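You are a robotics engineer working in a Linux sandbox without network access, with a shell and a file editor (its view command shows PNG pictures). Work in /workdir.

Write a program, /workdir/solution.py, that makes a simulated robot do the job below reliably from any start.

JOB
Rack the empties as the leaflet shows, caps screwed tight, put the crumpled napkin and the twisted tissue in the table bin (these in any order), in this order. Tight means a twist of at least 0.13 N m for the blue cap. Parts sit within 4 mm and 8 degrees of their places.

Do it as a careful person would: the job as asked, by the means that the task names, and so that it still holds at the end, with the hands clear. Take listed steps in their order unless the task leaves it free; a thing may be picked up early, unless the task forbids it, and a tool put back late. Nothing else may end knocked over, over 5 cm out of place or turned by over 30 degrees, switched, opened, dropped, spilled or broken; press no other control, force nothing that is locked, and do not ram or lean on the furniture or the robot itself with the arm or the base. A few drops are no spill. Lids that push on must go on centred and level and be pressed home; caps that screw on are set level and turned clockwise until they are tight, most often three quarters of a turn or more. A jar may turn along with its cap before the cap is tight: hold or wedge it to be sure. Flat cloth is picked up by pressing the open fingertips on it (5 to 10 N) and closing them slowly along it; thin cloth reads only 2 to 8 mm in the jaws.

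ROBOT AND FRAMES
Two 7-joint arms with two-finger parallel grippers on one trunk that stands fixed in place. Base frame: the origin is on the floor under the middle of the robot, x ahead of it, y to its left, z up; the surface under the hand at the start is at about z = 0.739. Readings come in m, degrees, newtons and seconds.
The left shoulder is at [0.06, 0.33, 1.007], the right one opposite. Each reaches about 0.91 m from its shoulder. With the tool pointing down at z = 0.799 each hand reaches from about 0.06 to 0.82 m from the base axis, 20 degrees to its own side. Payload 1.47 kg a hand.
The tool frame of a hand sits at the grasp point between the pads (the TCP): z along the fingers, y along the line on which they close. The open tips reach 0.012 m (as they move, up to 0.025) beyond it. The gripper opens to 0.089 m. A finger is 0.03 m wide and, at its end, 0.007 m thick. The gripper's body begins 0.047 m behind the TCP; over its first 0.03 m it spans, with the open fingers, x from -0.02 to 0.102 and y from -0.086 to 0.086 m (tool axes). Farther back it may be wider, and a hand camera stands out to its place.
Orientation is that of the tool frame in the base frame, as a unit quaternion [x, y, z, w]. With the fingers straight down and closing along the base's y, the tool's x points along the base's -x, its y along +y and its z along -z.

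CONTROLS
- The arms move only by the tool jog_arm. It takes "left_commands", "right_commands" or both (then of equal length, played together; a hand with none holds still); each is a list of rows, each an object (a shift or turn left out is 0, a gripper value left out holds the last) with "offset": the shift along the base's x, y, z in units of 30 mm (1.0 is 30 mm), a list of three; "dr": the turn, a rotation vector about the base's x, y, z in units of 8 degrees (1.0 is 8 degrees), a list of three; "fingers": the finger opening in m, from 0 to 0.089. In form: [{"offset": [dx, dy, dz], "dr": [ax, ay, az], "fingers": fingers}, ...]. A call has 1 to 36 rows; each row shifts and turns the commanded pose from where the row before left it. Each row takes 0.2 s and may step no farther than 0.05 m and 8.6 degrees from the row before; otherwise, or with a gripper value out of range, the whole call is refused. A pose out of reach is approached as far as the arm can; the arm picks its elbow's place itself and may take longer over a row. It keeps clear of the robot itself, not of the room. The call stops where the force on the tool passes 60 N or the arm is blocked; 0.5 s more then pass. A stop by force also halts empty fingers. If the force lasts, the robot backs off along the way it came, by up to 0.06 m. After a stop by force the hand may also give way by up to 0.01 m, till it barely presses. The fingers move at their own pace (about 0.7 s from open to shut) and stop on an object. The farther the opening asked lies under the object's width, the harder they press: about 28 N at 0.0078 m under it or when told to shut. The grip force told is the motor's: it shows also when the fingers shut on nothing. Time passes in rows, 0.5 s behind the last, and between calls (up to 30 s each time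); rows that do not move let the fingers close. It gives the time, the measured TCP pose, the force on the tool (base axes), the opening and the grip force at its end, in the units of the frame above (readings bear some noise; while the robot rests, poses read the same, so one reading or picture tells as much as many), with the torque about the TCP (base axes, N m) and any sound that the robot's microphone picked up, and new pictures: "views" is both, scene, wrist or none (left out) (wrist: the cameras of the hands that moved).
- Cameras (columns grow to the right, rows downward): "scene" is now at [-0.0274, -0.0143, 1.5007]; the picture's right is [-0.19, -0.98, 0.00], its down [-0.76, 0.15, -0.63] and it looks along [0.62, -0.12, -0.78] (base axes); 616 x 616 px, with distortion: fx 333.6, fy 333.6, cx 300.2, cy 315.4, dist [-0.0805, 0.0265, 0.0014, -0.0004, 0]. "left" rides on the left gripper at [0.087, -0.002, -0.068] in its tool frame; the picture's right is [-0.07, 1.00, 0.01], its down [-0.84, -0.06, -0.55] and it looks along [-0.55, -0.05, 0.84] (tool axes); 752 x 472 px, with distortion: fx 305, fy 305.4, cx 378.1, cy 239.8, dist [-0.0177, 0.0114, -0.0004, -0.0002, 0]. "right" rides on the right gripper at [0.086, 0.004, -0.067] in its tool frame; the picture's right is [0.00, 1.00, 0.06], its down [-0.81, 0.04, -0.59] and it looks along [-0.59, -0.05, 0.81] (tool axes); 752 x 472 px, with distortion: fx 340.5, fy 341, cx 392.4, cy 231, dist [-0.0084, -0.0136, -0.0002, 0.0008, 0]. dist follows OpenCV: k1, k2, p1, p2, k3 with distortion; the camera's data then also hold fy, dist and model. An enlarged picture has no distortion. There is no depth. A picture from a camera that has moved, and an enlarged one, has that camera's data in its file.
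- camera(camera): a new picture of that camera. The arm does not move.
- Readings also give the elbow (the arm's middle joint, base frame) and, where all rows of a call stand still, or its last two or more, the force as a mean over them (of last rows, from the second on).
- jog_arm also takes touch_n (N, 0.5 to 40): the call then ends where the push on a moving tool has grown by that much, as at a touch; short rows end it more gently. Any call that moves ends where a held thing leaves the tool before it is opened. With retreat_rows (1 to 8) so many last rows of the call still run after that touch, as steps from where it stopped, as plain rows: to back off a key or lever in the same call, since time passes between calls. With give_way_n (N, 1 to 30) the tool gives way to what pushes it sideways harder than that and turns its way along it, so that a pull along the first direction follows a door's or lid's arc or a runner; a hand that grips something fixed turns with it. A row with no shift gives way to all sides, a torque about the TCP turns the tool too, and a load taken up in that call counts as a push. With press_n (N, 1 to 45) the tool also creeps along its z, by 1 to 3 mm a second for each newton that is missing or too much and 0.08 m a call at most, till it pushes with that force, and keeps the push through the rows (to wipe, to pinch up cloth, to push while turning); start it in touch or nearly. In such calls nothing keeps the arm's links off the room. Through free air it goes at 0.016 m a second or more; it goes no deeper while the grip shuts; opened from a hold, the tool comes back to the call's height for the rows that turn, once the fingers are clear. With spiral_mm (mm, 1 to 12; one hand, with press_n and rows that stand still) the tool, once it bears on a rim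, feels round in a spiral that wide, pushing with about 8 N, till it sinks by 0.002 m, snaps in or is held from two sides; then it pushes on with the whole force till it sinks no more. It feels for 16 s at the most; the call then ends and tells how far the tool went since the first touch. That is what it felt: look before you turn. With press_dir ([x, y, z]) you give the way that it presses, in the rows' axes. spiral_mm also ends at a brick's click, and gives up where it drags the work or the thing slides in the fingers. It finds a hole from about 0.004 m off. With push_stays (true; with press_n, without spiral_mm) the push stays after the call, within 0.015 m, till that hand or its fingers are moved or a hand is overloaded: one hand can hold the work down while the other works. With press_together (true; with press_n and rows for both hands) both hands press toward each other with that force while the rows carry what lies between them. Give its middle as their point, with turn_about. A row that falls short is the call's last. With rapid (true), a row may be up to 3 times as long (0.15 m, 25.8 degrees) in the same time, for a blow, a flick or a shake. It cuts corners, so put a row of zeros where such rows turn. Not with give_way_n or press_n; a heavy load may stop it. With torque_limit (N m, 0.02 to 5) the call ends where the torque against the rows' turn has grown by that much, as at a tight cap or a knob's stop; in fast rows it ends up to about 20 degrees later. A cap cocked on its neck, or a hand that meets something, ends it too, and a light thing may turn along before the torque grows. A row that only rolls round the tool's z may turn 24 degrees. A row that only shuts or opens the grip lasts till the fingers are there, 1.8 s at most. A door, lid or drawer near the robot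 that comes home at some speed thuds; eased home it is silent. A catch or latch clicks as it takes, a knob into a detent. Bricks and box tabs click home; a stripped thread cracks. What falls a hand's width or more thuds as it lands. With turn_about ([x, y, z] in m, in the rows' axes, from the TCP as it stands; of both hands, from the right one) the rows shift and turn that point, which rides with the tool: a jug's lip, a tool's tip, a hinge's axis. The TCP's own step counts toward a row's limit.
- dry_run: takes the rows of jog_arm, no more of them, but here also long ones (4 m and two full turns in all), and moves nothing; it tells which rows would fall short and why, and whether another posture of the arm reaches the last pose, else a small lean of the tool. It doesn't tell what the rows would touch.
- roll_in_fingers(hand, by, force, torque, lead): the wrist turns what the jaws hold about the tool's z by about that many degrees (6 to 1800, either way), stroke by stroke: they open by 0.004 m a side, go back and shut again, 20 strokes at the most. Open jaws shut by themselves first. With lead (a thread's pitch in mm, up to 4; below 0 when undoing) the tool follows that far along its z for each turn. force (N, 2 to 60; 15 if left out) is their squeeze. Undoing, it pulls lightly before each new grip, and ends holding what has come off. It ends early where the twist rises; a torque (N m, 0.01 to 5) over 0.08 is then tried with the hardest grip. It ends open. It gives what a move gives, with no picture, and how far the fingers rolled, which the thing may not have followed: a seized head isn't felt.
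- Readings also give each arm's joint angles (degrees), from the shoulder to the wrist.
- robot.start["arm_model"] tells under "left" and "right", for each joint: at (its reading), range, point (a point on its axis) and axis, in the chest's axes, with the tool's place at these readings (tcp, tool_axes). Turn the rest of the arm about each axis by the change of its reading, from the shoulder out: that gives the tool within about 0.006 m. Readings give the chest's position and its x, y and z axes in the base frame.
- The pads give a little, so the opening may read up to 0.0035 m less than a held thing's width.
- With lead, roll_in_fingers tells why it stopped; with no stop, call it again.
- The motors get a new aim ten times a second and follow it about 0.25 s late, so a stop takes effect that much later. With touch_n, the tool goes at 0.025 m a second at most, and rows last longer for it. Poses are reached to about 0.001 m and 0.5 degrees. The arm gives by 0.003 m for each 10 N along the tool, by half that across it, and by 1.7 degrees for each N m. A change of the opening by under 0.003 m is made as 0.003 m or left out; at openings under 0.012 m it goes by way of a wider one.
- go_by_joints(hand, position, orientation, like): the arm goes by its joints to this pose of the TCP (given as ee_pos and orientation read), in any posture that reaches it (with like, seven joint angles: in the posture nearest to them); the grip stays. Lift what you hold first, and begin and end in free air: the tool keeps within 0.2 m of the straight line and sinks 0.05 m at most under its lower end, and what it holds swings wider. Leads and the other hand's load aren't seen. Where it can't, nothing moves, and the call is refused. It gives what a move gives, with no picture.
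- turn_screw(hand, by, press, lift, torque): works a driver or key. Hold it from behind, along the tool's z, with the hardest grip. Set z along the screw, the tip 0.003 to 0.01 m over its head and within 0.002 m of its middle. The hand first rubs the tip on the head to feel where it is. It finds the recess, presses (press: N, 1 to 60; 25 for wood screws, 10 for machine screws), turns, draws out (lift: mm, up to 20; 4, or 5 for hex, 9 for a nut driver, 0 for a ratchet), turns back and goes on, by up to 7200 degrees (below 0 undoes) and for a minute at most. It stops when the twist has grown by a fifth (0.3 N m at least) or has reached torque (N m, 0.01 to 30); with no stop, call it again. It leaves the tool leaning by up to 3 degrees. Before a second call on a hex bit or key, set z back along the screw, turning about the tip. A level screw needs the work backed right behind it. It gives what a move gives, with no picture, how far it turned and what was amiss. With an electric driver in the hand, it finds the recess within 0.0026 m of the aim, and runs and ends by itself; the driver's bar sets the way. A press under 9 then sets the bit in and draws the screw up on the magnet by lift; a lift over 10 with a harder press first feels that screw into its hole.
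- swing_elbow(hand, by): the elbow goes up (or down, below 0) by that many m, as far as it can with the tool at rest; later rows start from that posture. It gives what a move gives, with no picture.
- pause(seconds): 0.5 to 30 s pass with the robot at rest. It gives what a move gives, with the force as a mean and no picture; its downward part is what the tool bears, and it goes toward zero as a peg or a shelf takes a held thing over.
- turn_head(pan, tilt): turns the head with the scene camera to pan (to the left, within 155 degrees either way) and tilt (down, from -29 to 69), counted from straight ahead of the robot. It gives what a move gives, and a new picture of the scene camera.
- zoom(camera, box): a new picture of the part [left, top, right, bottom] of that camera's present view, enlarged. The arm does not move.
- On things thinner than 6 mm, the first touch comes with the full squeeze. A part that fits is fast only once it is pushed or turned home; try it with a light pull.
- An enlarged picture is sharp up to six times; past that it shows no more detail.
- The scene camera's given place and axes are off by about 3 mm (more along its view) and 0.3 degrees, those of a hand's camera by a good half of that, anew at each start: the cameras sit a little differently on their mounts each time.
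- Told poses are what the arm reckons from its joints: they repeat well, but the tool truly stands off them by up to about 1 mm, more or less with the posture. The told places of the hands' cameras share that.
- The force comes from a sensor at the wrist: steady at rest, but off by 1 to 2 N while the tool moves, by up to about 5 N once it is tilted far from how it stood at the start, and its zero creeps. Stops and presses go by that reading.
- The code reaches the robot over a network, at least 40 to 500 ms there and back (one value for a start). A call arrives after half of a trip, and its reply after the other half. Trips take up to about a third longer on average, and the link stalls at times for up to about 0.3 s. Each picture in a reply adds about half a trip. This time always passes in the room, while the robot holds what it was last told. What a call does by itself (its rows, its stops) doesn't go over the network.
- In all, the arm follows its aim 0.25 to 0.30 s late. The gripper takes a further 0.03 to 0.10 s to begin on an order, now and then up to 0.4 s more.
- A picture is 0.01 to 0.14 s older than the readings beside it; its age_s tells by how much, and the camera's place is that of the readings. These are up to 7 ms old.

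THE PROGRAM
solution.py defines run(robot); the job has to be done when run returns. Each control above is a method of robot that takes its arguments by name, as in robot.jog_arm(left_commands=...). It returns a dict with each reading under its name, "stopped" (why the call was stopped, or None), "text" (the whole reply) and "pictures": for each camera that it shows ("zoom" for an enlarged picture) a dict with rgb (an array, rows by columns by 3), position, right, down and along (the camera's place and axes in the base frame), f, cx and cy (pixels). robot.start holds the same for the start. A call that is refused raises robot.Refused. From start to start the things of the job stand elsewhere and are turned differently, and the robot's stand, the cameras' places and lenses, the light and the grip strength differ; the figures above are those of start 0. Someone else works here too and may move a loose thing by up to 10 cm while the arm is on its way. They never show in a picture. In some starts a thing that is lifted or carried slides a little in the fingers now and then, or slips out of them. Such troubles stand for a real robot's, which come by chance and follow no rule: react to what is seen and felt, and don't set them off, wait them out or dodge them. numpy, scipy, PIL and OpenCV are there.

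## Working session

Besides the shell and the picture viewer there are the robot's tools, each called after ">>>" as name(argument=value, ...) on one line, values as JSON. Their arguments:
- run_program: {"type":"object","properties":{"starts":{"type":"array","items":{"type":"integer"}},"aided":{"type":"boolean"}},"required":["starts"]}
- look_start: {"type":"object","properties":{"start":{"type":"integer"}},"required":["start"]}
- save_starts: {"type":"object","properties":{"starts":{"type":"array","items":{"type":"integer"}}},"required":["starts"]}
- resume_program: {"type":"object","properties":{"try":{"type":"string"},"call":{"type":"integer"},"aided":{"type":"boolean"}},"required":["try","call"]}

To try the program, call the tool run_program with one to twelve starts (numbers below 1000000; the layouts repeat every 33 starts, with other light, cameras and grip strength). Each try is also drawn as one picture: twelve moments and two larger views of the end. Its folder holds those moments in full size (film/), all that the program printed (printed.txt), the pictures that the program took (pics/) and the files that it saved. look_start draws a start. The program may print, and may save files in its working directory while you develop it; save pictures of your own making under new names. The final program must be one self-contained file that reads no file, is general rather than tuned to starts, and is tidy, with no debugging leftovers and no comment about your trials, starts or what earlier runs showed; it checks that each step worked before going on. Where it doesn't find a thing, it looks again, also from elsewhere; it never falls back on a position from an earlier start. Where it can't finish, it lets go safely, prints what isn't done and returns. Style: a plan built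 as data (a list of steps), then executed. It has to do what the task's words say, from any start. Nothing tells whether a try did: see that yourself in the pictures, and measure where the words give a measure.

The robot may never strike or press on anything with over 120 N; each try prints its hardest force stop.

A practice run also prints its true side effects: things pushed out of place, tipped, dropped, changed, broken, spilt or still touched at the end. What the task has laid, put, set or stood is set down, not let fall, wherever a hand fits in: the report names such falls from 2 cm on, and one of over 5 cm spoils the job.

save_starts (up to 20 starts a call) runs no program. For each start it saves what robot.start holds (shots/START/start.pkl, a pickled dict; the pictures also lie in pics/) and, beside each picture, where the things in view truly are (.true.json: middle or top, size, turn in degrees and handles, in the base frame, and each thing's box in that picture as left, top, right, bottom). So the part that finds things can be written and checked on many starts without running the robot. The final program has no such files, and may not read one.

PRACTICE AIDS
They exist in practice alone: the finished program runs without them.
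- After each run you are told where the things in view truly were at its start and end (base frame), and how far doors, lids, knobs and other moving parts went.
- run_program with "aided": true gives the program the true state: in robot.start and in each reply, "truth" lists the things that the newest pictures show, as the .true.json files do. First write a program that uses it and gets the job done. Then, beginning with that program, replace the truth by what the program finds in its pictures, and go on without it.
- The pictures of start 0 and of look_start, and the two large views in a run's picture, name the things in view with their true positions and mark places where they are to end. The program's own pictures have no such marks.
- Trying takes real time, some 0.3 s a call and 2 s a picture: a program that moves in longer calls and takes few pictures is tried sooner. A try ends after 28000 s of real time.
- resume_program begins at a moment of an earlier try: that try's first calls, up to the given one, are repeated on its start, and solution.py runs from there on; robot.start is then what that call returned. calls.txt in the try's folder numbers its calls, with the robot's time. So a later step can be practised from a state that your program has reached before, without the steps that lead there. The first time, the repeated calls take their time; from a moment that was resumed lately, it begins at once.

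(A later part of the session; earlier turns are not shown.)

View /workdir/out/a.png

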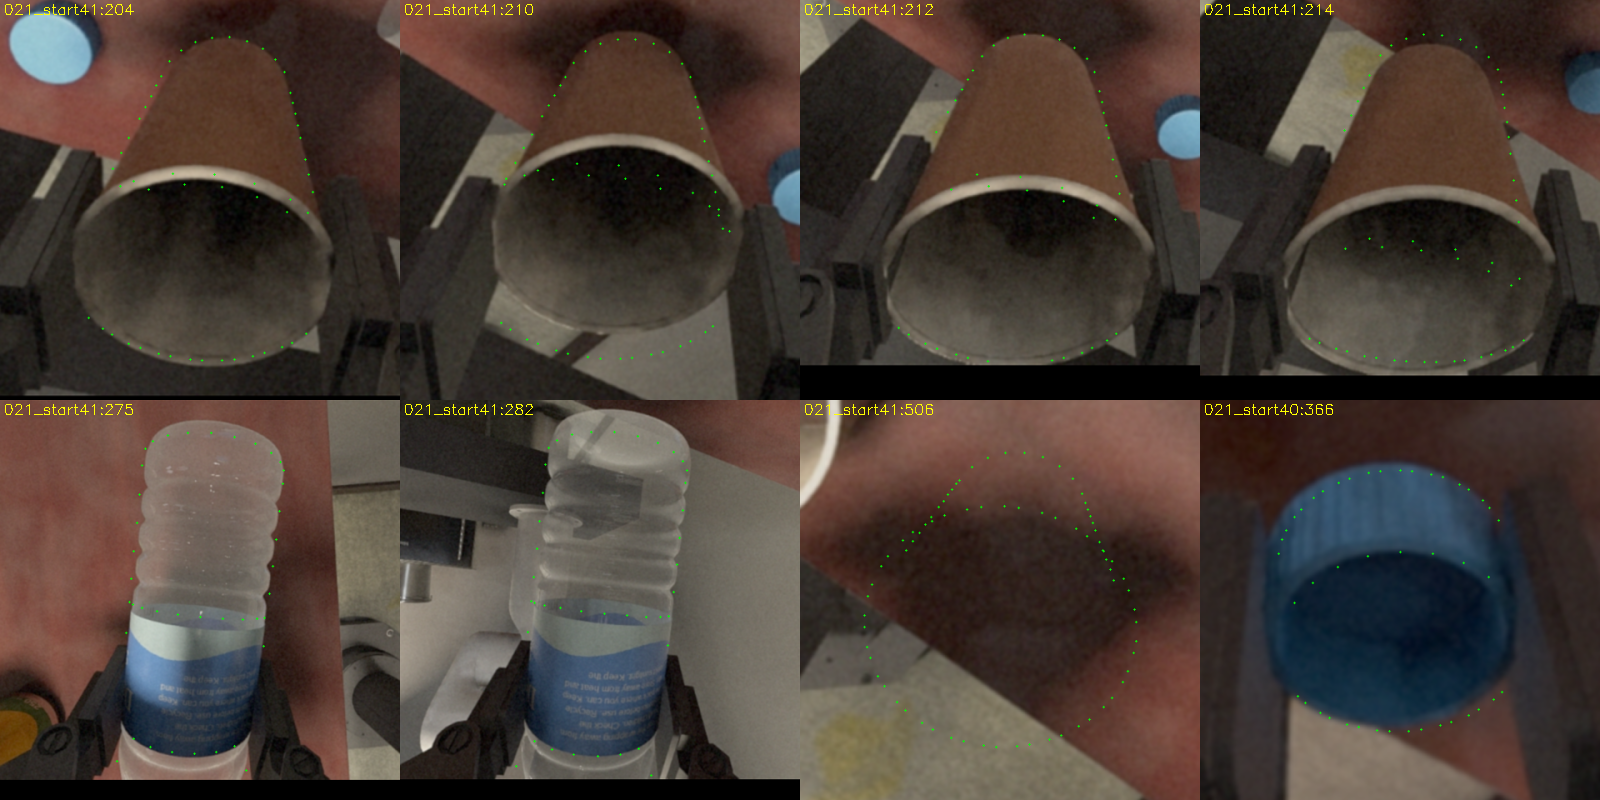

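```bash
cd /workdir/dev && cat t_close.py | head -50; export OMP_NUM_THREADS=1; time python3 t_close.py 021_start40 021_start41 021_start48 019_start34 019_start39
```

```text
from rep import *
from collections import defaultdict
runs=[a for a in sys.argv[1:] if a[0]=='0']; kinds=[a for a in sys.argv[1:] if a[0]!='0']
items=[]; rng=np.random.default_rng(0); out=defaultdict(list); V=os.environ.get('V')
for r in runs:
    R=recs(r)
    for n,x in R.items():
        if os.environ.get('SHOW') and f'{r}:{n}' not in os.environ['SHOW'].split(): continue
        if not x['truth'] or x['zoom'] or x['cam']=='scene' or 'tags' not in x: continue
        v=None; w=world(x); A=arms_of(x); a=A[x['cam']]; L=T(x['loads'][x['cam']]); cases=[]
        for tg in x['tags']:
            if tg[0]=='spot' and tg[1]!='paper':
                b=min(w.loose+[w.bin],key=lambda t:np.linalg.norm(t.middle-tg[2])); cases.append(('spot',b) if b.upright else ('lying',b.laid_down(np.array([*b.middle[:2],w.level]),S.angle_of(b.axis))))
            if tg[0]=='sits': cases.append(('sits',w.racked(S.PLAN[tg[1]])))
            if tg[0]=='load':
                b=S.carried(L,*a.frame); cases.append(('load' if abs(L.foot[0]*L.axis[0]+L.foot[2]*L.axis[2])>.8*L.height or L.kind.name!='bottle' else 'loadL',b))
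                for o in w.in_caddy():
                    if L.kind.name=='cap' and o.kind.name=='bottle' and S.gap(o.foot,b.foot)<.01: cases.append(('neck',replace(o,kind=S.NECK)))
        for what,b in cases:
            k=b.kind.name
            if kinds and k not in kinds: continue
            t=true_thing(x,k,b.middle)
            if not t: continue
            v=v or view(x); neg=0; others=[o for o in w.bodies() if not(isinstance(o,S.Thing) and S.gap(o.middle,b.middle)<.02)]+([S.carried(L,*a.frame)] if L and what[:4]!='load' and L.kind.rings else [])
            if what in('sits','neck'): others=[o for o in others if o is not w.caddy]
            if what[:4]=='load':
                v.cover([]); f=S.carried(S.find_load(v,L,*a.frame),*a.frame); q=S.edge_share([v],f,.0005)[0]
            else:
                v.cover_before(b,others); sp=.006 if what in('sits','neck') else .024
                f,q=S.find_near([v],S.shifted(b,np.array([*rng.uniform(-sp/2,sp/2,2),0])),sp)
                for d in S.bearing(np.arange(0,360,90)+w.caddy.yaw)*(.088 if what=='sits' else .05) if what!='neck' else ():
                    g=S.shifted(b,d)
                    if any(isinstance(o,S.Thing) and S.gap(o.middle,g.middle)<.04 for o in others): continue
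                    v.cover_before(g,others); neg=max(neg,S.find_near([v],g,sp)[1])
            d=f.middle-t.t['centre']; yaw=a.pose[3]; e=np.array([d@S.bearing(yaw),d@S.bearing(yaw-90),d[2]])*1000
            tl=np.degrees(np.arccos(np.clip(f.axis[2],-1,1)))-t.t['tilt']
            if f'{r}:{n}' in os.environ.get('SHOW','').split(): items.append((f'{r}:{n} {what} {q:.2f}',crop(v,[f],480)))
            out[k,what].append((*e,tl,q,neg,f'{r}:{n}'))
if items: show(items,cols=4,width=480)
for key in sorted(out):
    E=np.array([o[:6] for o in out[key]]); tags=[o[6] for o in out[key]]; dev=np.linalg.norm((E-E.mean(0))[:,:3],axis=1)
    print(f'{key[0]:6} {key[1]:5} n={len(E):3} mean',np.round(E.mean(0)[:4],1),'sd',np.round(E.std(0)[:4],1),f'worst {dev.max():.1f} {tags[dev.argmax()]} q {E[:,4].min():.2f} {tags[E[:,4].argmin()]} med {np.median(E[:,4]):.2f} neg {E[:,5].max():.2f}')
    if V:
        for o in out[key]: print('    ',o[6],np.round(o[:4],1),np.round(o[4:6],2))
bin    spot  n= 15 mean [ 1.4 -1.1 -0.7  0. ] sd [0.6 1.  0.5 0. ] worst 2.3 021_start48:535 q 0.61 021_start40:664 med 0.68 neg 0.38
bottle load  n= 25 mean [ 0.7  0.2 -0.2 -0.1] sd [0.8 0.5 1.  0.7] worst 3.4 019_start34:66 q 0.34 019_start39:70 med 0.63 neg 0.00
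bottle loadL n=  8 mean [ 0.3  0.2 -1.9 -1.5] sd [3.8 0.3 3.3 2. ] worst 9.6 021_start41:275 q 0.28 019_start34:95 med 0.41 neg 0.00
bottle lying n=  8 mean [2.4 0.1 0.1 0. ] sd [6.3 0.8 0.5 0. ] worst 16.5 019_start34:85 q 0.44 021_start41:266 med 0.51 neg 0.42
bottle neck  n= 13 mean [0.2 0.1 0.3 0. ] sd [0.9 0.6 0.4 0. ] worst 2.4 019_start34:186 q 0.34 019_start34:186 med 0.79 neg 0.00
bottle sits  n=  8 mean [0.6 0.3 0.3 0. ] sd [0.6 0.5 0.5 0. ] worst 1.4 019_start39:169 q 0.61 019_start39:169 med 0.66 neg 0.28
bottle spot  n= 18 mean [0.6 0.4 0.2 0. ] sd [0.4 0.4 0.2 0. ] worst 0.9 019_start34:105 q 0.65 019_start39:58 med 0.75 neg 0.36
can    load  n= 14 mean [-0.3  0.5 -0.1  0.2] sd [0.7 0.6 0.8 0.3] worst 1.9 021_start48:118 q 0.80 021_start40:527 med 0.86 neg 0.00
can    sits  n=  4 mean [ 0.3  0.2 -0.1  0. ] sd [0.3 0.7 0.6 0. ] worst 1.4 021_start40:535 q 0.79 021_start41:444 med 0.80 neg 0.50
can    spot  n= 26 mean [ 0.4  0.1 -0.1  0. ] sd [0.8 1.8 0.2 0. ] worst 3.4 019_start34:382 q 0.56 019_start34:382 med 0.82 neg 0.64
cap    load  n= 42 mean [  0.6   0.1   0.3 -12.6] sd [ 0.6  0.6  1.2 46.2] worst 3.3 021_start48:86 q 0.71 021_start40:443 med 0.76 neg 0.00
cap    sits  n= 10 mean [ 0.6  0.2 -0.7  0. ] sd [0.9 0.5 0.6 0. ] worst 1.9 021_start40:508 q 0.79 021_start40:464 med 0.84 neg 0.37
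cap    spot  n= 29 mean [ 0.6 -0.  -0.1  0. ] sd [0.4 0.6 0.5 0. ] worst 1.3 021_start40:472 q 0.76 021_start40:434 med 0.81 neg 0.51
cup    load  n= 16 mean [-0.5  0.7 -5.  -0.4] sd [ 2.7  1.5 11.6  3.2] worst 30.5 021_start41:214 q 0.54 021_start41:212 med 0.77 neg 0.00
cup    sits  n=  4 mean [-0.4  0.8 -0.4  0. ] sd [0.8 1.2 0.6 0. ] worst 2.2 021_start40:622 q 0.77 021_start40:622 med 0.80 neg 0.42
cup    spot  n= 12 mean [-0.9  0.3 -0.5  0. ] sd [1.5 0.7 0.3 0. ] worst 2.8 021_start48:495 q 0.71 021_start48:188 med 0.80 neg 0.56
glass  load  n= 22 mean [-0.5  0.1  0.3  0.1] sd [0.5 0.6 1.  0.5] worst 2.6 021_start48:159 q 0.54 021_start41:483 med 0.69 neg 0.00
glass  sits  n=  8 mean [-0.5 -0.4 -0.1  0. ] sd [0.6 0.6 0.3 0. ] worst 1.4 021_start40:566 q 0.62 021_start48:481 med 0.66 neg 0.41
glass  spot  n= 20 mean [-0.5  0.2  0.1  0. ] sd [0.6 1.  0.2 0. ] worst 2.7 021_start48:150 q 0.61 021_start48:150 med 0.73 neg 0.63
real	1m54.857s
user	1m46.344s
sys	0m11.419s
```

```bash
cd /workdir && ls && wc -l src/*.py && cat dev/build
```

```text
dev
out
pics
runs
shots
solution.py
src
start0
   74 src/00_head.py
   31 src/05_steps.py
  320 src/10_world.py
   95 src/15_hand.py
  184 src/20_view.py
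  205 src/25_find.py
   83 src/27_stock.py
  378 src/30_plan.py
  155 src/40_arms.py
  524 src/50_job.py
 2049 total
#!/bin/bash
# dev/build [final]
cd /workdir; cat src/*.py > solution.py; [ "$1" = final ] || cat dev/wrap.py >> solution.py
python3 -m pyflakes solution.py 2>/dev/null; python3 -m py_compile solution.py && wc -l solution.py; rm -rf __pycache__
```

```bash
cd /workdir && cat src/00_head.py src/05_steps.py src/10_world.py src/15_hand.py
```

```text
"""Clear the table: rack the empties as the leaflet shows, cap the bottles, bin the waste paper.

A hand's pose is written (x, y, z, yaw, tilt): the fingers always close along a level line, yaw is
the bearing of the hand's camera side and a positive tilt raises that side. Lengths are in metres,
angles in degrees.
"""
from collections import Counter
from dataclasses import dataclass, field, replace
from functools import lru_cache, partial
from itertools import product

import cv2
import numpy as np
from scipy import ndimage
from scipy.optimize import least_squares
from scipy.sparse.csgraph import dijkstra
from scipy.spatial.transform import Rotation

UP = np.array([0.0, 0.0, 1.0])
SIDES = ("left", "right")
ROUGH_LEVEL = 0.739     # of the table, as the task tells it; the true level is seen and felt
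ALL_ROUND = np.arange(-180.0, 180.0, 10.0)


class Setback(Exception):
    """A step went wrong in a way that a fresh look and another attempt may mend."""


def unit(v):
    return v / np.maximum(np.linalg.norm(v, axis=-1, keepdims=True), 1e-12)


def dot(a, b):
    return np.sum(a * b, axis=-1)


def bearing(angle):
    """The level unit vector at this angle from the base's x."""
    a = np.radians(angle)
    return np.stack([np.cos(a), np.sin(a), np.zeros_like(a)], axis=-1)


def angle_of(v):
    return np.degrees(np.arctan2(v[..., 1], v[..., 0]))


def wrap(angle):
    return (angle + 180.0) % 360.0 - 180.0


def gap(a, b):
    """The level distance between two points."""
    return float(np.hypot(a[0] - b[0], a[1] - b[1]))


def tool_axes(yaw, tilt):
    """The tool's x, y and z as the columns of a matrix."""
    yaw, tilt = np.broadcast_arrays(np.asarray(yaw, float), np.asarray(tilt, float))
    out, t = bearing(yaw), np.radians(tilt)[..., None]
    return np.stack([out * np.cos(t) + UP * np.sin(t), bearing(yaw - 90.0),
                     out * np.sin(t) - UP * np.cos(t)], axis=-1)


def raised(pose, rise):
    return pose + [0, 0, rise, 0, 0]


def between(a, b, step, turn):
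    """Poses from just after a up to b, at most a step and a turn apart."""
    d = np.asarray(b) - a
    n = int(np.ceil(max(np.linalg.norm(d[:3]) / step, np.hypot(d[3], d[4]) / turn, 1.0)))
    return a + d * (np.arange(1, n + 1) / n)[:, None]


# ---------------------------------------------------------------------------------------------
# The plan
# ---------------------------------------------------------------------------------------------

@dataclass(frozen=True, eq=False)
class Step:
    action: str         # the method of Job that carries it out
    thing: str = None
    hole: str = None    # of the caddy, as seen by one who reads the leaflet

    def __str__(self):
        return " ".join(filter(None, (self.action.replace("_", " "), self.thing, self.hole and f"({self.hole})")))


PLAN = [
    Step("get_bearings"),
    Step("free_the_hemmed_in"),
    Step("rack", "bottle", "back left"),
    Step("rack", "bottle", "back middle"),
    Step("screw_on", "cap", "back left"),
    Step("screw_on", "cap", "back middle"),
    Step("rack", "can", "back right"),
    Step("rack", "glass", "front left"),
    Step("rack", "glass", "front middle"),
    Step("rack", "cup", "front right"),
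    Step("throw_away", "paper"),
    Step("throw_away", "paper"),
    Step("look_it_over"),
]


# ---------------------------------------------------------------------------------------------
# The things of the job
# ---------------------------------------------------------------------------------------------

# How the inner or upper side of an edge differs from the other one, in brightness and in blueness.
ANY, BRIGHTER, BLUER, LESS_BLUE = (0, 0), (1, 0), (0, 1), (0, -1)
# The part of a ring that shows.
FRONT, BACK, WHOLE = 1, -1, 0


@dataclass(frozen=True)
class Kind:
    """A round thing at scale 1: its shape, its looks and how it is held."""
    name: str
    profile: tuple          # (height, radius) from the foot up
    rings: tuple = ()       # edges round it: (height, radius, part, contrast)
    sides: tuple = ()       # stretches of its silhouette: (from height, to height, contrast)
    patches: tuple = ()     # level discs of one colour: (height, radius, colour)
    rest: tuple = ()        # when it lies: how high its middle is, and how far its top dips
    bite: float = 0.0       # how far below the top the fingertips reach
    squeeze: float = 0.0    # how far under its width the fingers are first told to close
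    force: float = 0.0      # the least grip that holds it, in newtons; a hard grip crushes thin walls


KINDS = {kind.name: kind for kind in (
    Kind("bottle", rest=(.0256, 2.0), bite=0.014, squeeze=0.0037, force=5.0,
         profile=((0, .020), (.003, .0255), (.007, .028), (.120, .028), (.130, .026), (.142, .0205), (.152, .0140),
                  (.172, .0134)),
         rings=((.1555, .0152, FRONT, BLUER), (.1585, .0135, FRONT, LESS_BLUE),
                (.1585, .0152, BACK, BLUER), (.1555, .0130, BACK, LESS_BLUE),
                (.108, .028, FRONT, LESS_BLUE), (.064, .028, FRONT, BRIGHTER),
                (.008, .028, FRONT, BRIGHTER), (.001, .0215, FRONT, BRIGHTER)),
         sides=((.012, .055, ANY), (.076, .104, BLUER), (.118, .145, ANY)),
         patches=((.088, .023, "blue"), (.030, .015, "other"), (.135, .010, "other"))),
    Kind("can", rest=(.0263, 0.0), bite=0.028, squeeze=0.0018, force=3.5,
         profile=((0, .022), (.007, .0263), (.120, .0263), (.134, .0222)),
         rings=((.134, .0218, WHOLE, ANY), (.134, .0218, WHOLE, ANY), (.008, .026, FRONT, ANY)),
         sides=((.012, .058, ANY), (.072, .118, ANY)),
         patches=((.065, .012, "yellow"), (.134, .014, "other"))),
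    Kind("glass", rest=(.0272, -2.3), bite=0.025, squeeze=0.003, force=10.0,
         profile=((0, .0255), (.088, .029)),
         rings=((.088, .0290, WHOLE, ANY), (.088, .0290, BACK, ANY), (.088, .0275, FRONT, ANY),
                (.010, .0235, WHOLE, ANY), (0, .0255, FRONT, ANY)),
         sides=((.008, .038, ANY), (.048, .078, ANY)),
         patches=((.050, .015, "other"), (.010, .015, "amber"), (.080, .018, "other"))),
    Kind("cup", rest=(.0255, -5.5), bite=0.022, squeeze=0.007, force=2.0,
         profile=((0, .022), (.069, .0272), (.072, .0295)),
         rings=((.0712, .0296, WHOLE, ANY), (.0712, .0296, BACK, ANY), (.0712, .0268, FRONT, ANY),
                (0, .022, FRONT, ANY)),
         sides=((.006, .030, ANY), (.039, .063, ANY)),
         patches=((.072, .024, "pale"),)),
    Kind("cap", rest=(.0163, 0.0), bite=0.012, squeeze=0.012, force=10.0,
         profile=((0, .0163), (.015, .0163)),
         rings=((.0147, .0160, BACK, ANY), (.0147, .0160, BACK, BLUER), (.015, .0148, FRONT, ANY),
                (.0003, .0158, FRONT, ANY), (.0003, .0158, FRONT, BLUER)),
         sides=((.002, .013, BLUER),),
         patches=((.015, .012, "blue"),)),
    Kind("bin",
         profile=((0, .0592), (.124, .0685), (.130, .070)),
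         rings=((.128, .0700, BACK, BLUER), (.128, .0695, WHOLE, ANY), (0, .0592, FRONT, ANY)),
         sides=((.010, .055, ANY), (.070, .115, BLUER)),
         patches=((.130, .050, "dark"), (.065, .040, "dark"))),
    Kind("paper", profile=((0, .6), (.2, 1), (.8, 1), (1, .6))),
)}
NECK = replace(KINDS["bottle"], rings=KINDS["bottle"].rings[:4], sides=((.162, .170, ANY),))
CAP_SEATED = 0.0125     # how far a tight cap reaches down over the neck
PAPER_MIDDLE = 0.015    # the height of a paper's middle above the table
PAPER_PINCH = 0.012     # the opening that holds a paper


@dataclass(eq=False)
class Thing:
    kind: Kind
    foot: np.ndarray        # the middle of its underside
    axis: np.ndarray        # from the foot to the top
    scale: np.ndarray       # along the axis, and across it

    @property
    def profile(self):
        return (np.array(self.kind.profile) * self.scale).T

    @property
    def height(self):
        return self.profile[0, -1]

    @property
    def middle(self):
        return self.at(self.height / 2)

    @property
    def upright(self):
        return self.axis[2] > 0.9

    @property
    def toppled(self):
        return not self.upright and self.kind.name != "paper"

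    def set_down(self, spot, yaw=0.0):
        """The thing standing on a spot; a paper lies there, along this bearing."""
        if self.kind.name == "paper":
            return replace(self, foot=spot + PAPER_MIDDLE * UP - bearing(yaw) * self.height / 2, axis=bearing(yaw))
        return replace(self, foot=spot, axis=UP)

    def laid_down(self, spot, yaw):
        """The thing on its side with its middle over a spot and its top toward a bearing, or over many such."""
        rise, dip = self.kind.rest
        axis = unit(bearing(yaw) - np.tan(np.radians(dip)) * UP)
        return replace(self, foot=spot + rise * self.scale[1] * UP - axis * self.height / 2, axis=axis)

    def at(self, height):
        return self.foot + height * self.axis

    def radius(self, height):
        return np.interp(height, *self.profile)

    def skin(self, levels=9):
        """Points all over its surface."""
        heights = np.union1d(np.linspace(0, self.height, levels), self.profile[0])[:, None, None]
        one = unit(np.cross(self.axis, [0.6, 0.0, 0.8]))
        turn = np.linspace(0, 2 * np.pi, 16, endpoint=False)[:, None]
        spokes = np.cos(turn) * one + np.sin(turn) * np.cross(self.axis, one)
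        return (self.at(heights) + self.radius(heights) * spokes).reshape(-1, 3)

    def distance(self, points):
        """How far points lie outside it."""
        along = (points - self.foot) @ self.axis
        beside = np.linalg.norm(points - self.at(along[..., None]), axis=-1) - self.radius(along)
        if self.kind.name == "bin":
            beside = np.maximum(beside, np.minimum(-beside - 0.007, 1.0) * (along > 0.01))
        return outside(beside, np.maximum(-along, along - self.height))

    def outline(self, eye):
        """Points on the edges that an eye sees, the edges' directions and contrasts, and which of them face it.

        The foot and the axis may hold many poses at once.
        """
        foot, axis = self.foot[..., None, :], self.axis[..., None, :]
        if self.kind.name == "cap":     # its outline is the same from both ends
            away = dot(eye - foot, axis)[..., None] < self.height / 2
            foot, axis = foot + away * self.height * axis, np.where(away, -axis, axis)
        rise = dot(eye - foot, axis)
        out = eye - foot - rise[..., None] * axis
        span, out = np.linalg.norm(out, axis=-1), unit(out)
        rings = np.repeat([(*ring, *contrast) for *ring, contrast in self.kind.rings], 24, axis=0)
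        sides = np.repeat([(height, *contrast) for low, high, contrast in self.kind.sides
                           for height in np.linspace(low, high, 5)], 2, axis=0)
        height = np.concatenate([rings[:, 0], sides[:, 0]]) * self.scale[0]
        radius = np.concatenate([rings[:, 1] * self.scale[1], self.radius(height[len(rings):])])
        slope = (self.radius(height + 0.001) - self.radius(height - 0.001)) / 0.002
        index = np.arange(len(height))
        ring, hand = index < len(rings), (-1) ** index
        grazing = (radius + slope * (rise - height)) / np.maximum(span, 1e-6)
        turn = np.where(ring, (index + 0.38 * (index // 24)) * np.pi / 12, np.arccos(np.clip(grazing, -1, 1)) * hand)
        spoke = np.cos(turn)[..., None] * out + np.sin(turn)[..., None] * np.cross(axis, out)
        direction = np.where(ring[:, None], np.cross(axis, spoke), hand[:, None] * (axis + slope[:, None] * spoke))
        facing = np.where(ring, np.resize(rings[:, 2], len(ring)) * (np.cos(turn) - grazing) >= 0, np.abs(grazing) < 0.9)
        return (foot + height[:, None] * axis + radius[:, None] * spoke, direction,
                np.vstack([rings[:, 3:], sides[:, 1:]]), facing)


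def carried(load, place, axes):
    """A load, which is a thing given in the tool frame, in the base frame."""
    return replace(load, foot=place + load.foot @ axes.T, axis=load.axis @ axes.T)


def as_load(thing, place, axes):
    return replace(thing, foot=(thing.foot - place) @ axes, axis=thing.axis @ axes)


def outside(*beyond):
    """The distance from a body, given how far points lie beyond each pair of its faces."""
    beyond = np.array(np.broadcast_arrays(*beyond))
    return np.linalg.norm(np.maximum(beyond, 0), axis=0) + np.minimum(beyond.max(0), 0)


def border(corners, count):
    """Points along the sides of a polygon, and the sides' directions."""
    corners = np.asarray(corners, float)
    sides = np.roll(corners, -1, axis=0) - corners
    points = corners[:, None] + np.linspace(0.06, 0.94, count)[:, None] * sides[:, None]
    return points.reshape(-1, 3), np.repeat(unit(sides), count, axis=0)


@dataclass(eq=False)
class Fixture:
    """Something that stands on the table and faces the robot. Its own axes run right, back and up."""
    place: np.ndarray
    yaw: float              # the bearing of its back
    scale: float = 1.0

    def point(self, local):
        """Base coordinates of its own; the place and the yaw may hold many poses at once."""
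        right, back, up = np.moveaxis(np.asarray(local, float) * self.scale, -1, 0)[..., None]
        place, yaw = self.place, np.asarray(self.yaw)
        if yaw.ndim:
            place, yaw = place[:, None], yaw[:, None]
        return place + right * bearing(yaw - 90) + back * bearing(yaw) + up * UP

    def local(self, points):
        return [(points - self.place) @ axis for axis in (bearing(self.yaw - 90), bearing(self.yaw), UP)]

    def outline(self, eye):
        """Its edges, run so that the brighter side lies on their left."""
        points, directions = self.edges()
        start = self.point(points)
        return start, self.point(points + directions) - start, np.array([BRIGHTER]), True


class Caddy(Fixture):
    HALF = np.array([0.135, 0.090])
    TOP, FLOOR = 0.040, 0.006
    HOLES = {"back left": (-.09, .045, .0293), "back middle": (0, .045, .0293), "back right": (.09, .045, .0278),
             "front left": (-.09, -.038, .0280), "front middle": (0, -.038, .0280), "front right": (.09, -.038, .0260)}

    def hole(self, name):
        """The middle of a hole's floor."""
        return self.point([*self.HOLES[name][:2], self.FLOOR])

    def face(self, margin=0.0):
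        return [(*(self.HALF + margin) * corner, self.TOP) for corner in ((-1, -1), (1, -1), (1, 1), (-1, 1))]

    def edges(self):
        turn = np.arange(0.0, 360.0, 10.0)
        rims = [([u, v, self.TOP] + r * bearing(turn), bearing(turn - 90)) for u, v, r in self.HOLES.values()]
        return [np.vstack(part) for part in zip(border(self.face(), 16), *rims)]

    def patches(self):
        """Points that look pale, and points that do not."""
        webs = [(u, v, self.TOP) for u in (-.045, .045) for v in (-.04, 0, .04)]
        holes = np.array([(u, v + 0.012, self.TOP) for u, v, _ in self.HOLES.values()])
        return np.vstack([webs, border(self.face(-0.012), 3)[0]]), np.vstack([holes, border(self.face(0.015), 4)[0]])

    def skin(self):
        top = np.array(self.face())
        return self.point(np.vstack([top, top * [1, 1, 0]]))

    def distance(self, points):
        right, back, up = self.local(points)
        half = self.HALF * self.scale
        return outside(np.abs(right) - half[0], np.abs(back) - half[1], up - self.TOP * self.scale)


class Leaflet(Fixture):
    """A board that leans back. Its place is the middle of its lower edge."""
    HALF, RIDGE, TOP, DEPTH = 0.210, 0.142, 0.268, 0.195

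    def face(self, margin=0.0):
        half, low, high = self.HALF + margin, -margin / self.TOP, 1 + margin / self.TOP
        return [(u, self.RIDGE * k, self.TOP * k) for u, k in ((-half, low), (half, low), (half, high), (-half, high))]

    def edges(self):
        return border(self.face(), 24)

    def patches(self):
        return border(self.face(-0.02), 5)[0], border(self.face(0.02), 5)[0]

    def skin(self):
        return self.point([*self.face(), (-self.HALF, self.DEPTH, 0), (self.HALF, self.DEPTH, 0)])

    def distance(self, points):
        right, back, up = (v / self.scale for v in self.local(points))
        before = (up * self.RIDGE - back * self.TOP) / np.hypot(self.TOP, self.RIDGE)
        return outside(np.abs(right) - self.HALF, np.max([before, up - self.TOP, back - self.DEPTH], axis=0)) * self.scale


@dataclass
class Table:
    WIDTH = 1.29
    centre: np.ndarray
    yaw: float
    half: np.ndarray

    def point(self, deep, wide):
        """The point of the top at these fractions (-1 to 1) away from the robot and to the left."""
        deep, wide = np.broadcast_arrays(np.asarray(deep, float), np.asarray(wide, float))
        return (self.centre + deep[..., None] * self.half[0] * bearing(self.yaw)
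                + wide[..., None] * self.half[1] * bearing(self.yaw + 90))

    def grid(self, step):
        deep, wide = (np.arange(-1, 1, step / half) for half in self.half)
        return self.point(deep[:, None], wide[None, :])

    def distance(self, points):
        """How far points lie from the wall that stands at the table's right end."""
        return (points - self.centre) @ bearing(self.yaw + 90) + self.half[1]


@dataclass
class World:
    """What is known of the table and all that is on it."""
    table: Table
    caddy: Caddy = None
    leaflet: Leaflet = None
    bin: Thing = None
    loose: list = field(default_factory=list)
    done: list = field(default_factory=list)        # steps of the plan

    @property
    def level(self):
        return self.table.centre[2]

    def racked(self, step):
        """The thing of a step as it sits when the step is done."""
        thing = Thing(KINDS[step.thing], self.caddy.hole(step.hole), UP, np.full(2, self.caddy.scale))
        if step.thing == "cap":
            thing.foot = thing.at((KINDS["bottle"].profile[-1][0] - CAP_SEATED) * self.caddy.scale)
        return thing

    def in_caddy(self):
        return [self.racked(step) for step in self.done if step.hole]

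    def bodies(self):
        return [body for body in (self.caddy, self.leaflet, self.bin, *self.loose, *self.in_caddy()) if body]

    def missing(self):
        """How many things of each name the open steps need that are not known to lie on the table."""
        needed = Counter(step.thing for step in PLAN if step.thing and step not in self.done)
        return needed - Counter(thing.kind.name for thing in self.loose)


# ---------------------------------------------------------------------------------------------
# The shape and reach of the arms
# ---------------------------------------------------------------------------------------------

SHOULDER = {"left": np.array([0.06, 0.33, 1.007]), "right": np.array([0.06, -0.33, 1.007])}
WIDE_OPEN = 0.088
FINGER_LINK = 0.055


def splay(opening):
    """The angle, in radians, of the links that carry the fingers."""
    return np.arcsin((opening / 2 - 0.0088) / FINGER_LINK)


def fingertip(opening):
    """How far the fingertips reach beyond the TCP."""
    return FINGER_LINK * np.cos(splay(opening)) - 0.0293


def hand_parts(opening):
    """Convex parts of a hand in its tool frame, each a stack of sections (z, x from, x to, y from, y to)."""
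    tip, pad, knee = fingertip(opening), opening / 2, splay(opening) + 0.47
    knee_y, knee_z = FINGER_LINK * np.sin(knee) + 0.036, FINGER_LINK * np.cos(knee) - 0.089
    finger = [
        [(tip, -.016, .016, pad, pad + .007), (tip - .015, -.016, .016, pad, pad + .014),
         (tip - .055, -.016, .016, pad, pad + .020)],
        [(tip - .042, -.010, .010, pad + .005, pad + .020), (knee_z, -.010, .010, pad, knee_y),
         (-.095, -.010, .010, .020, .052)],
    ]
    body = [
        [(-.047, -.023, .023, -.030, .030), (-.075, -.026, .026, -.052, .052), (-.140, -.037, .037, -.052, .052)],
        [(-.062, .070, .113, -.020, .020), (-.110, .070, .113, -.020, .020), (-.140, .030, .050, -.020, .020)],
        [(-.092, -.058, -.030, -.020, .020), (-.126, -.058, -.030, -.020, .020)],
        [(-.140, -.042, .042, -.042, .042), (-.300, -.045, .045, -.045, .045)],
    ]
    mirrored = [[(z, x0, x1, -y1, -y0) for z, x0, x1, y0, y1 in part] for part in finger]
    return [np.array(part) for part in (finger[0], mirrored[0], finger[1], mirrored[1], *body)]


def corners_of(part):
    return np.array([(x, y, z) for z, x0, x1, y0, y1 in part for x in (x0, x1) for y in (y0, y1)])


def surface_of(part):
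    """Points all over a part, the closer together the nearer it is to the fingertips."""
    step = 0.011 if part[0, 0] > -0.1 else 0.03

    def spread(a, b):
        return np.linspace(a, b, int(abs(b - a) / step) + 2)

    levels = np.unique(np.concatenate([spread(a, b) for a, b in zip(part[:, 0], part[1:, 0])]))
    points = []
    for z in levels:
        x0, x1, y0, y1 = (np.interp(-z, -part[:, 0], side) for side in part.T[1:])
        points += [(x, y, z) for x in spread(x0, x1) for y in spread(y0, y1)
                   if z == levels[-1] or x in (x0, x1) or y in (y0, y1)]
    return np.array(points)


@lru_cache(maxsize=None)
def hand_points(millimetres):
    """Points on the two fingers, and on the rest of the hand, at this opening."""
    clouds = [surface_of(part) for part in hand_parts(millimetres / 1000)]
    return np.vstack(clouds[:2]), np.vstack(clouds[2:])


def to_base(poses, points):
    """Points of the tool frame in the base frame, for one pose or many."""
    return poses[..., None, :3] + points @ np.swapaxes(tool_axes(poses[..., 3], poses[..., 4]), -1, -2)


def posture(side, poses):
    """For the elbow-up arm at these poses: its slack in reaching them, the last joint's roll, elbow and wrist."""
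    upper, lower = 0.2977, 0.3512
    axes = tool_axes(poses[..., 3], poses[..., 4])
    along, target = axes[..., 2], poses[..., :3] - SHOULDER[side]
    forearm = ahead = unit(target * [1, 1, 0])
    for _ in range(8):
        offset = unit(forearm - along * dot(forearm, along)[..., None])
        wrist = target - 0.247 * along - 0.076 * offset
        span = np.linalg.norm(wrist, axis=-1, keepdims=True)
        reach, out = np.clip(span, 0.1, upper + lower - 1e-4), unit(wrist * [1, 1, 0])
        bend = np.arccos((lower ** 2 + reach ** 2 - upper ** 2) / (2 * lower * reach))
        slope = np.arccos(wrist[..., 2:] / span) + bend
        forearm = out * np.sin(slope + 0.2225) + UP * np.cos(slope + 0.2225)
    guess = poses[..., 3] - angle_of(target)
    roll = np.degrees(np.arctan2(dot(np.cross(axes[..., 0], offset), along), dot(offset, axes[..., 0])))
    roll = guess + wrap(roll - guess)
    slack = np.min([0.632 - span[..., 0], span[..., 0] - 0.27, dot(wrist, ahead) - 0.04,
                    (156 - np.abs(roll)) / 1000, (60 - np.abs(roll - guess)) / 1000,
                    (0.97 - dot(forearm, along)) / 2], axis=0)
    wrist = wrist + SHOULDER[side]
    return slack, roll, wrist - lower * (out * np.sin(slope) + UP * np.cos(slope)), wrist
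```

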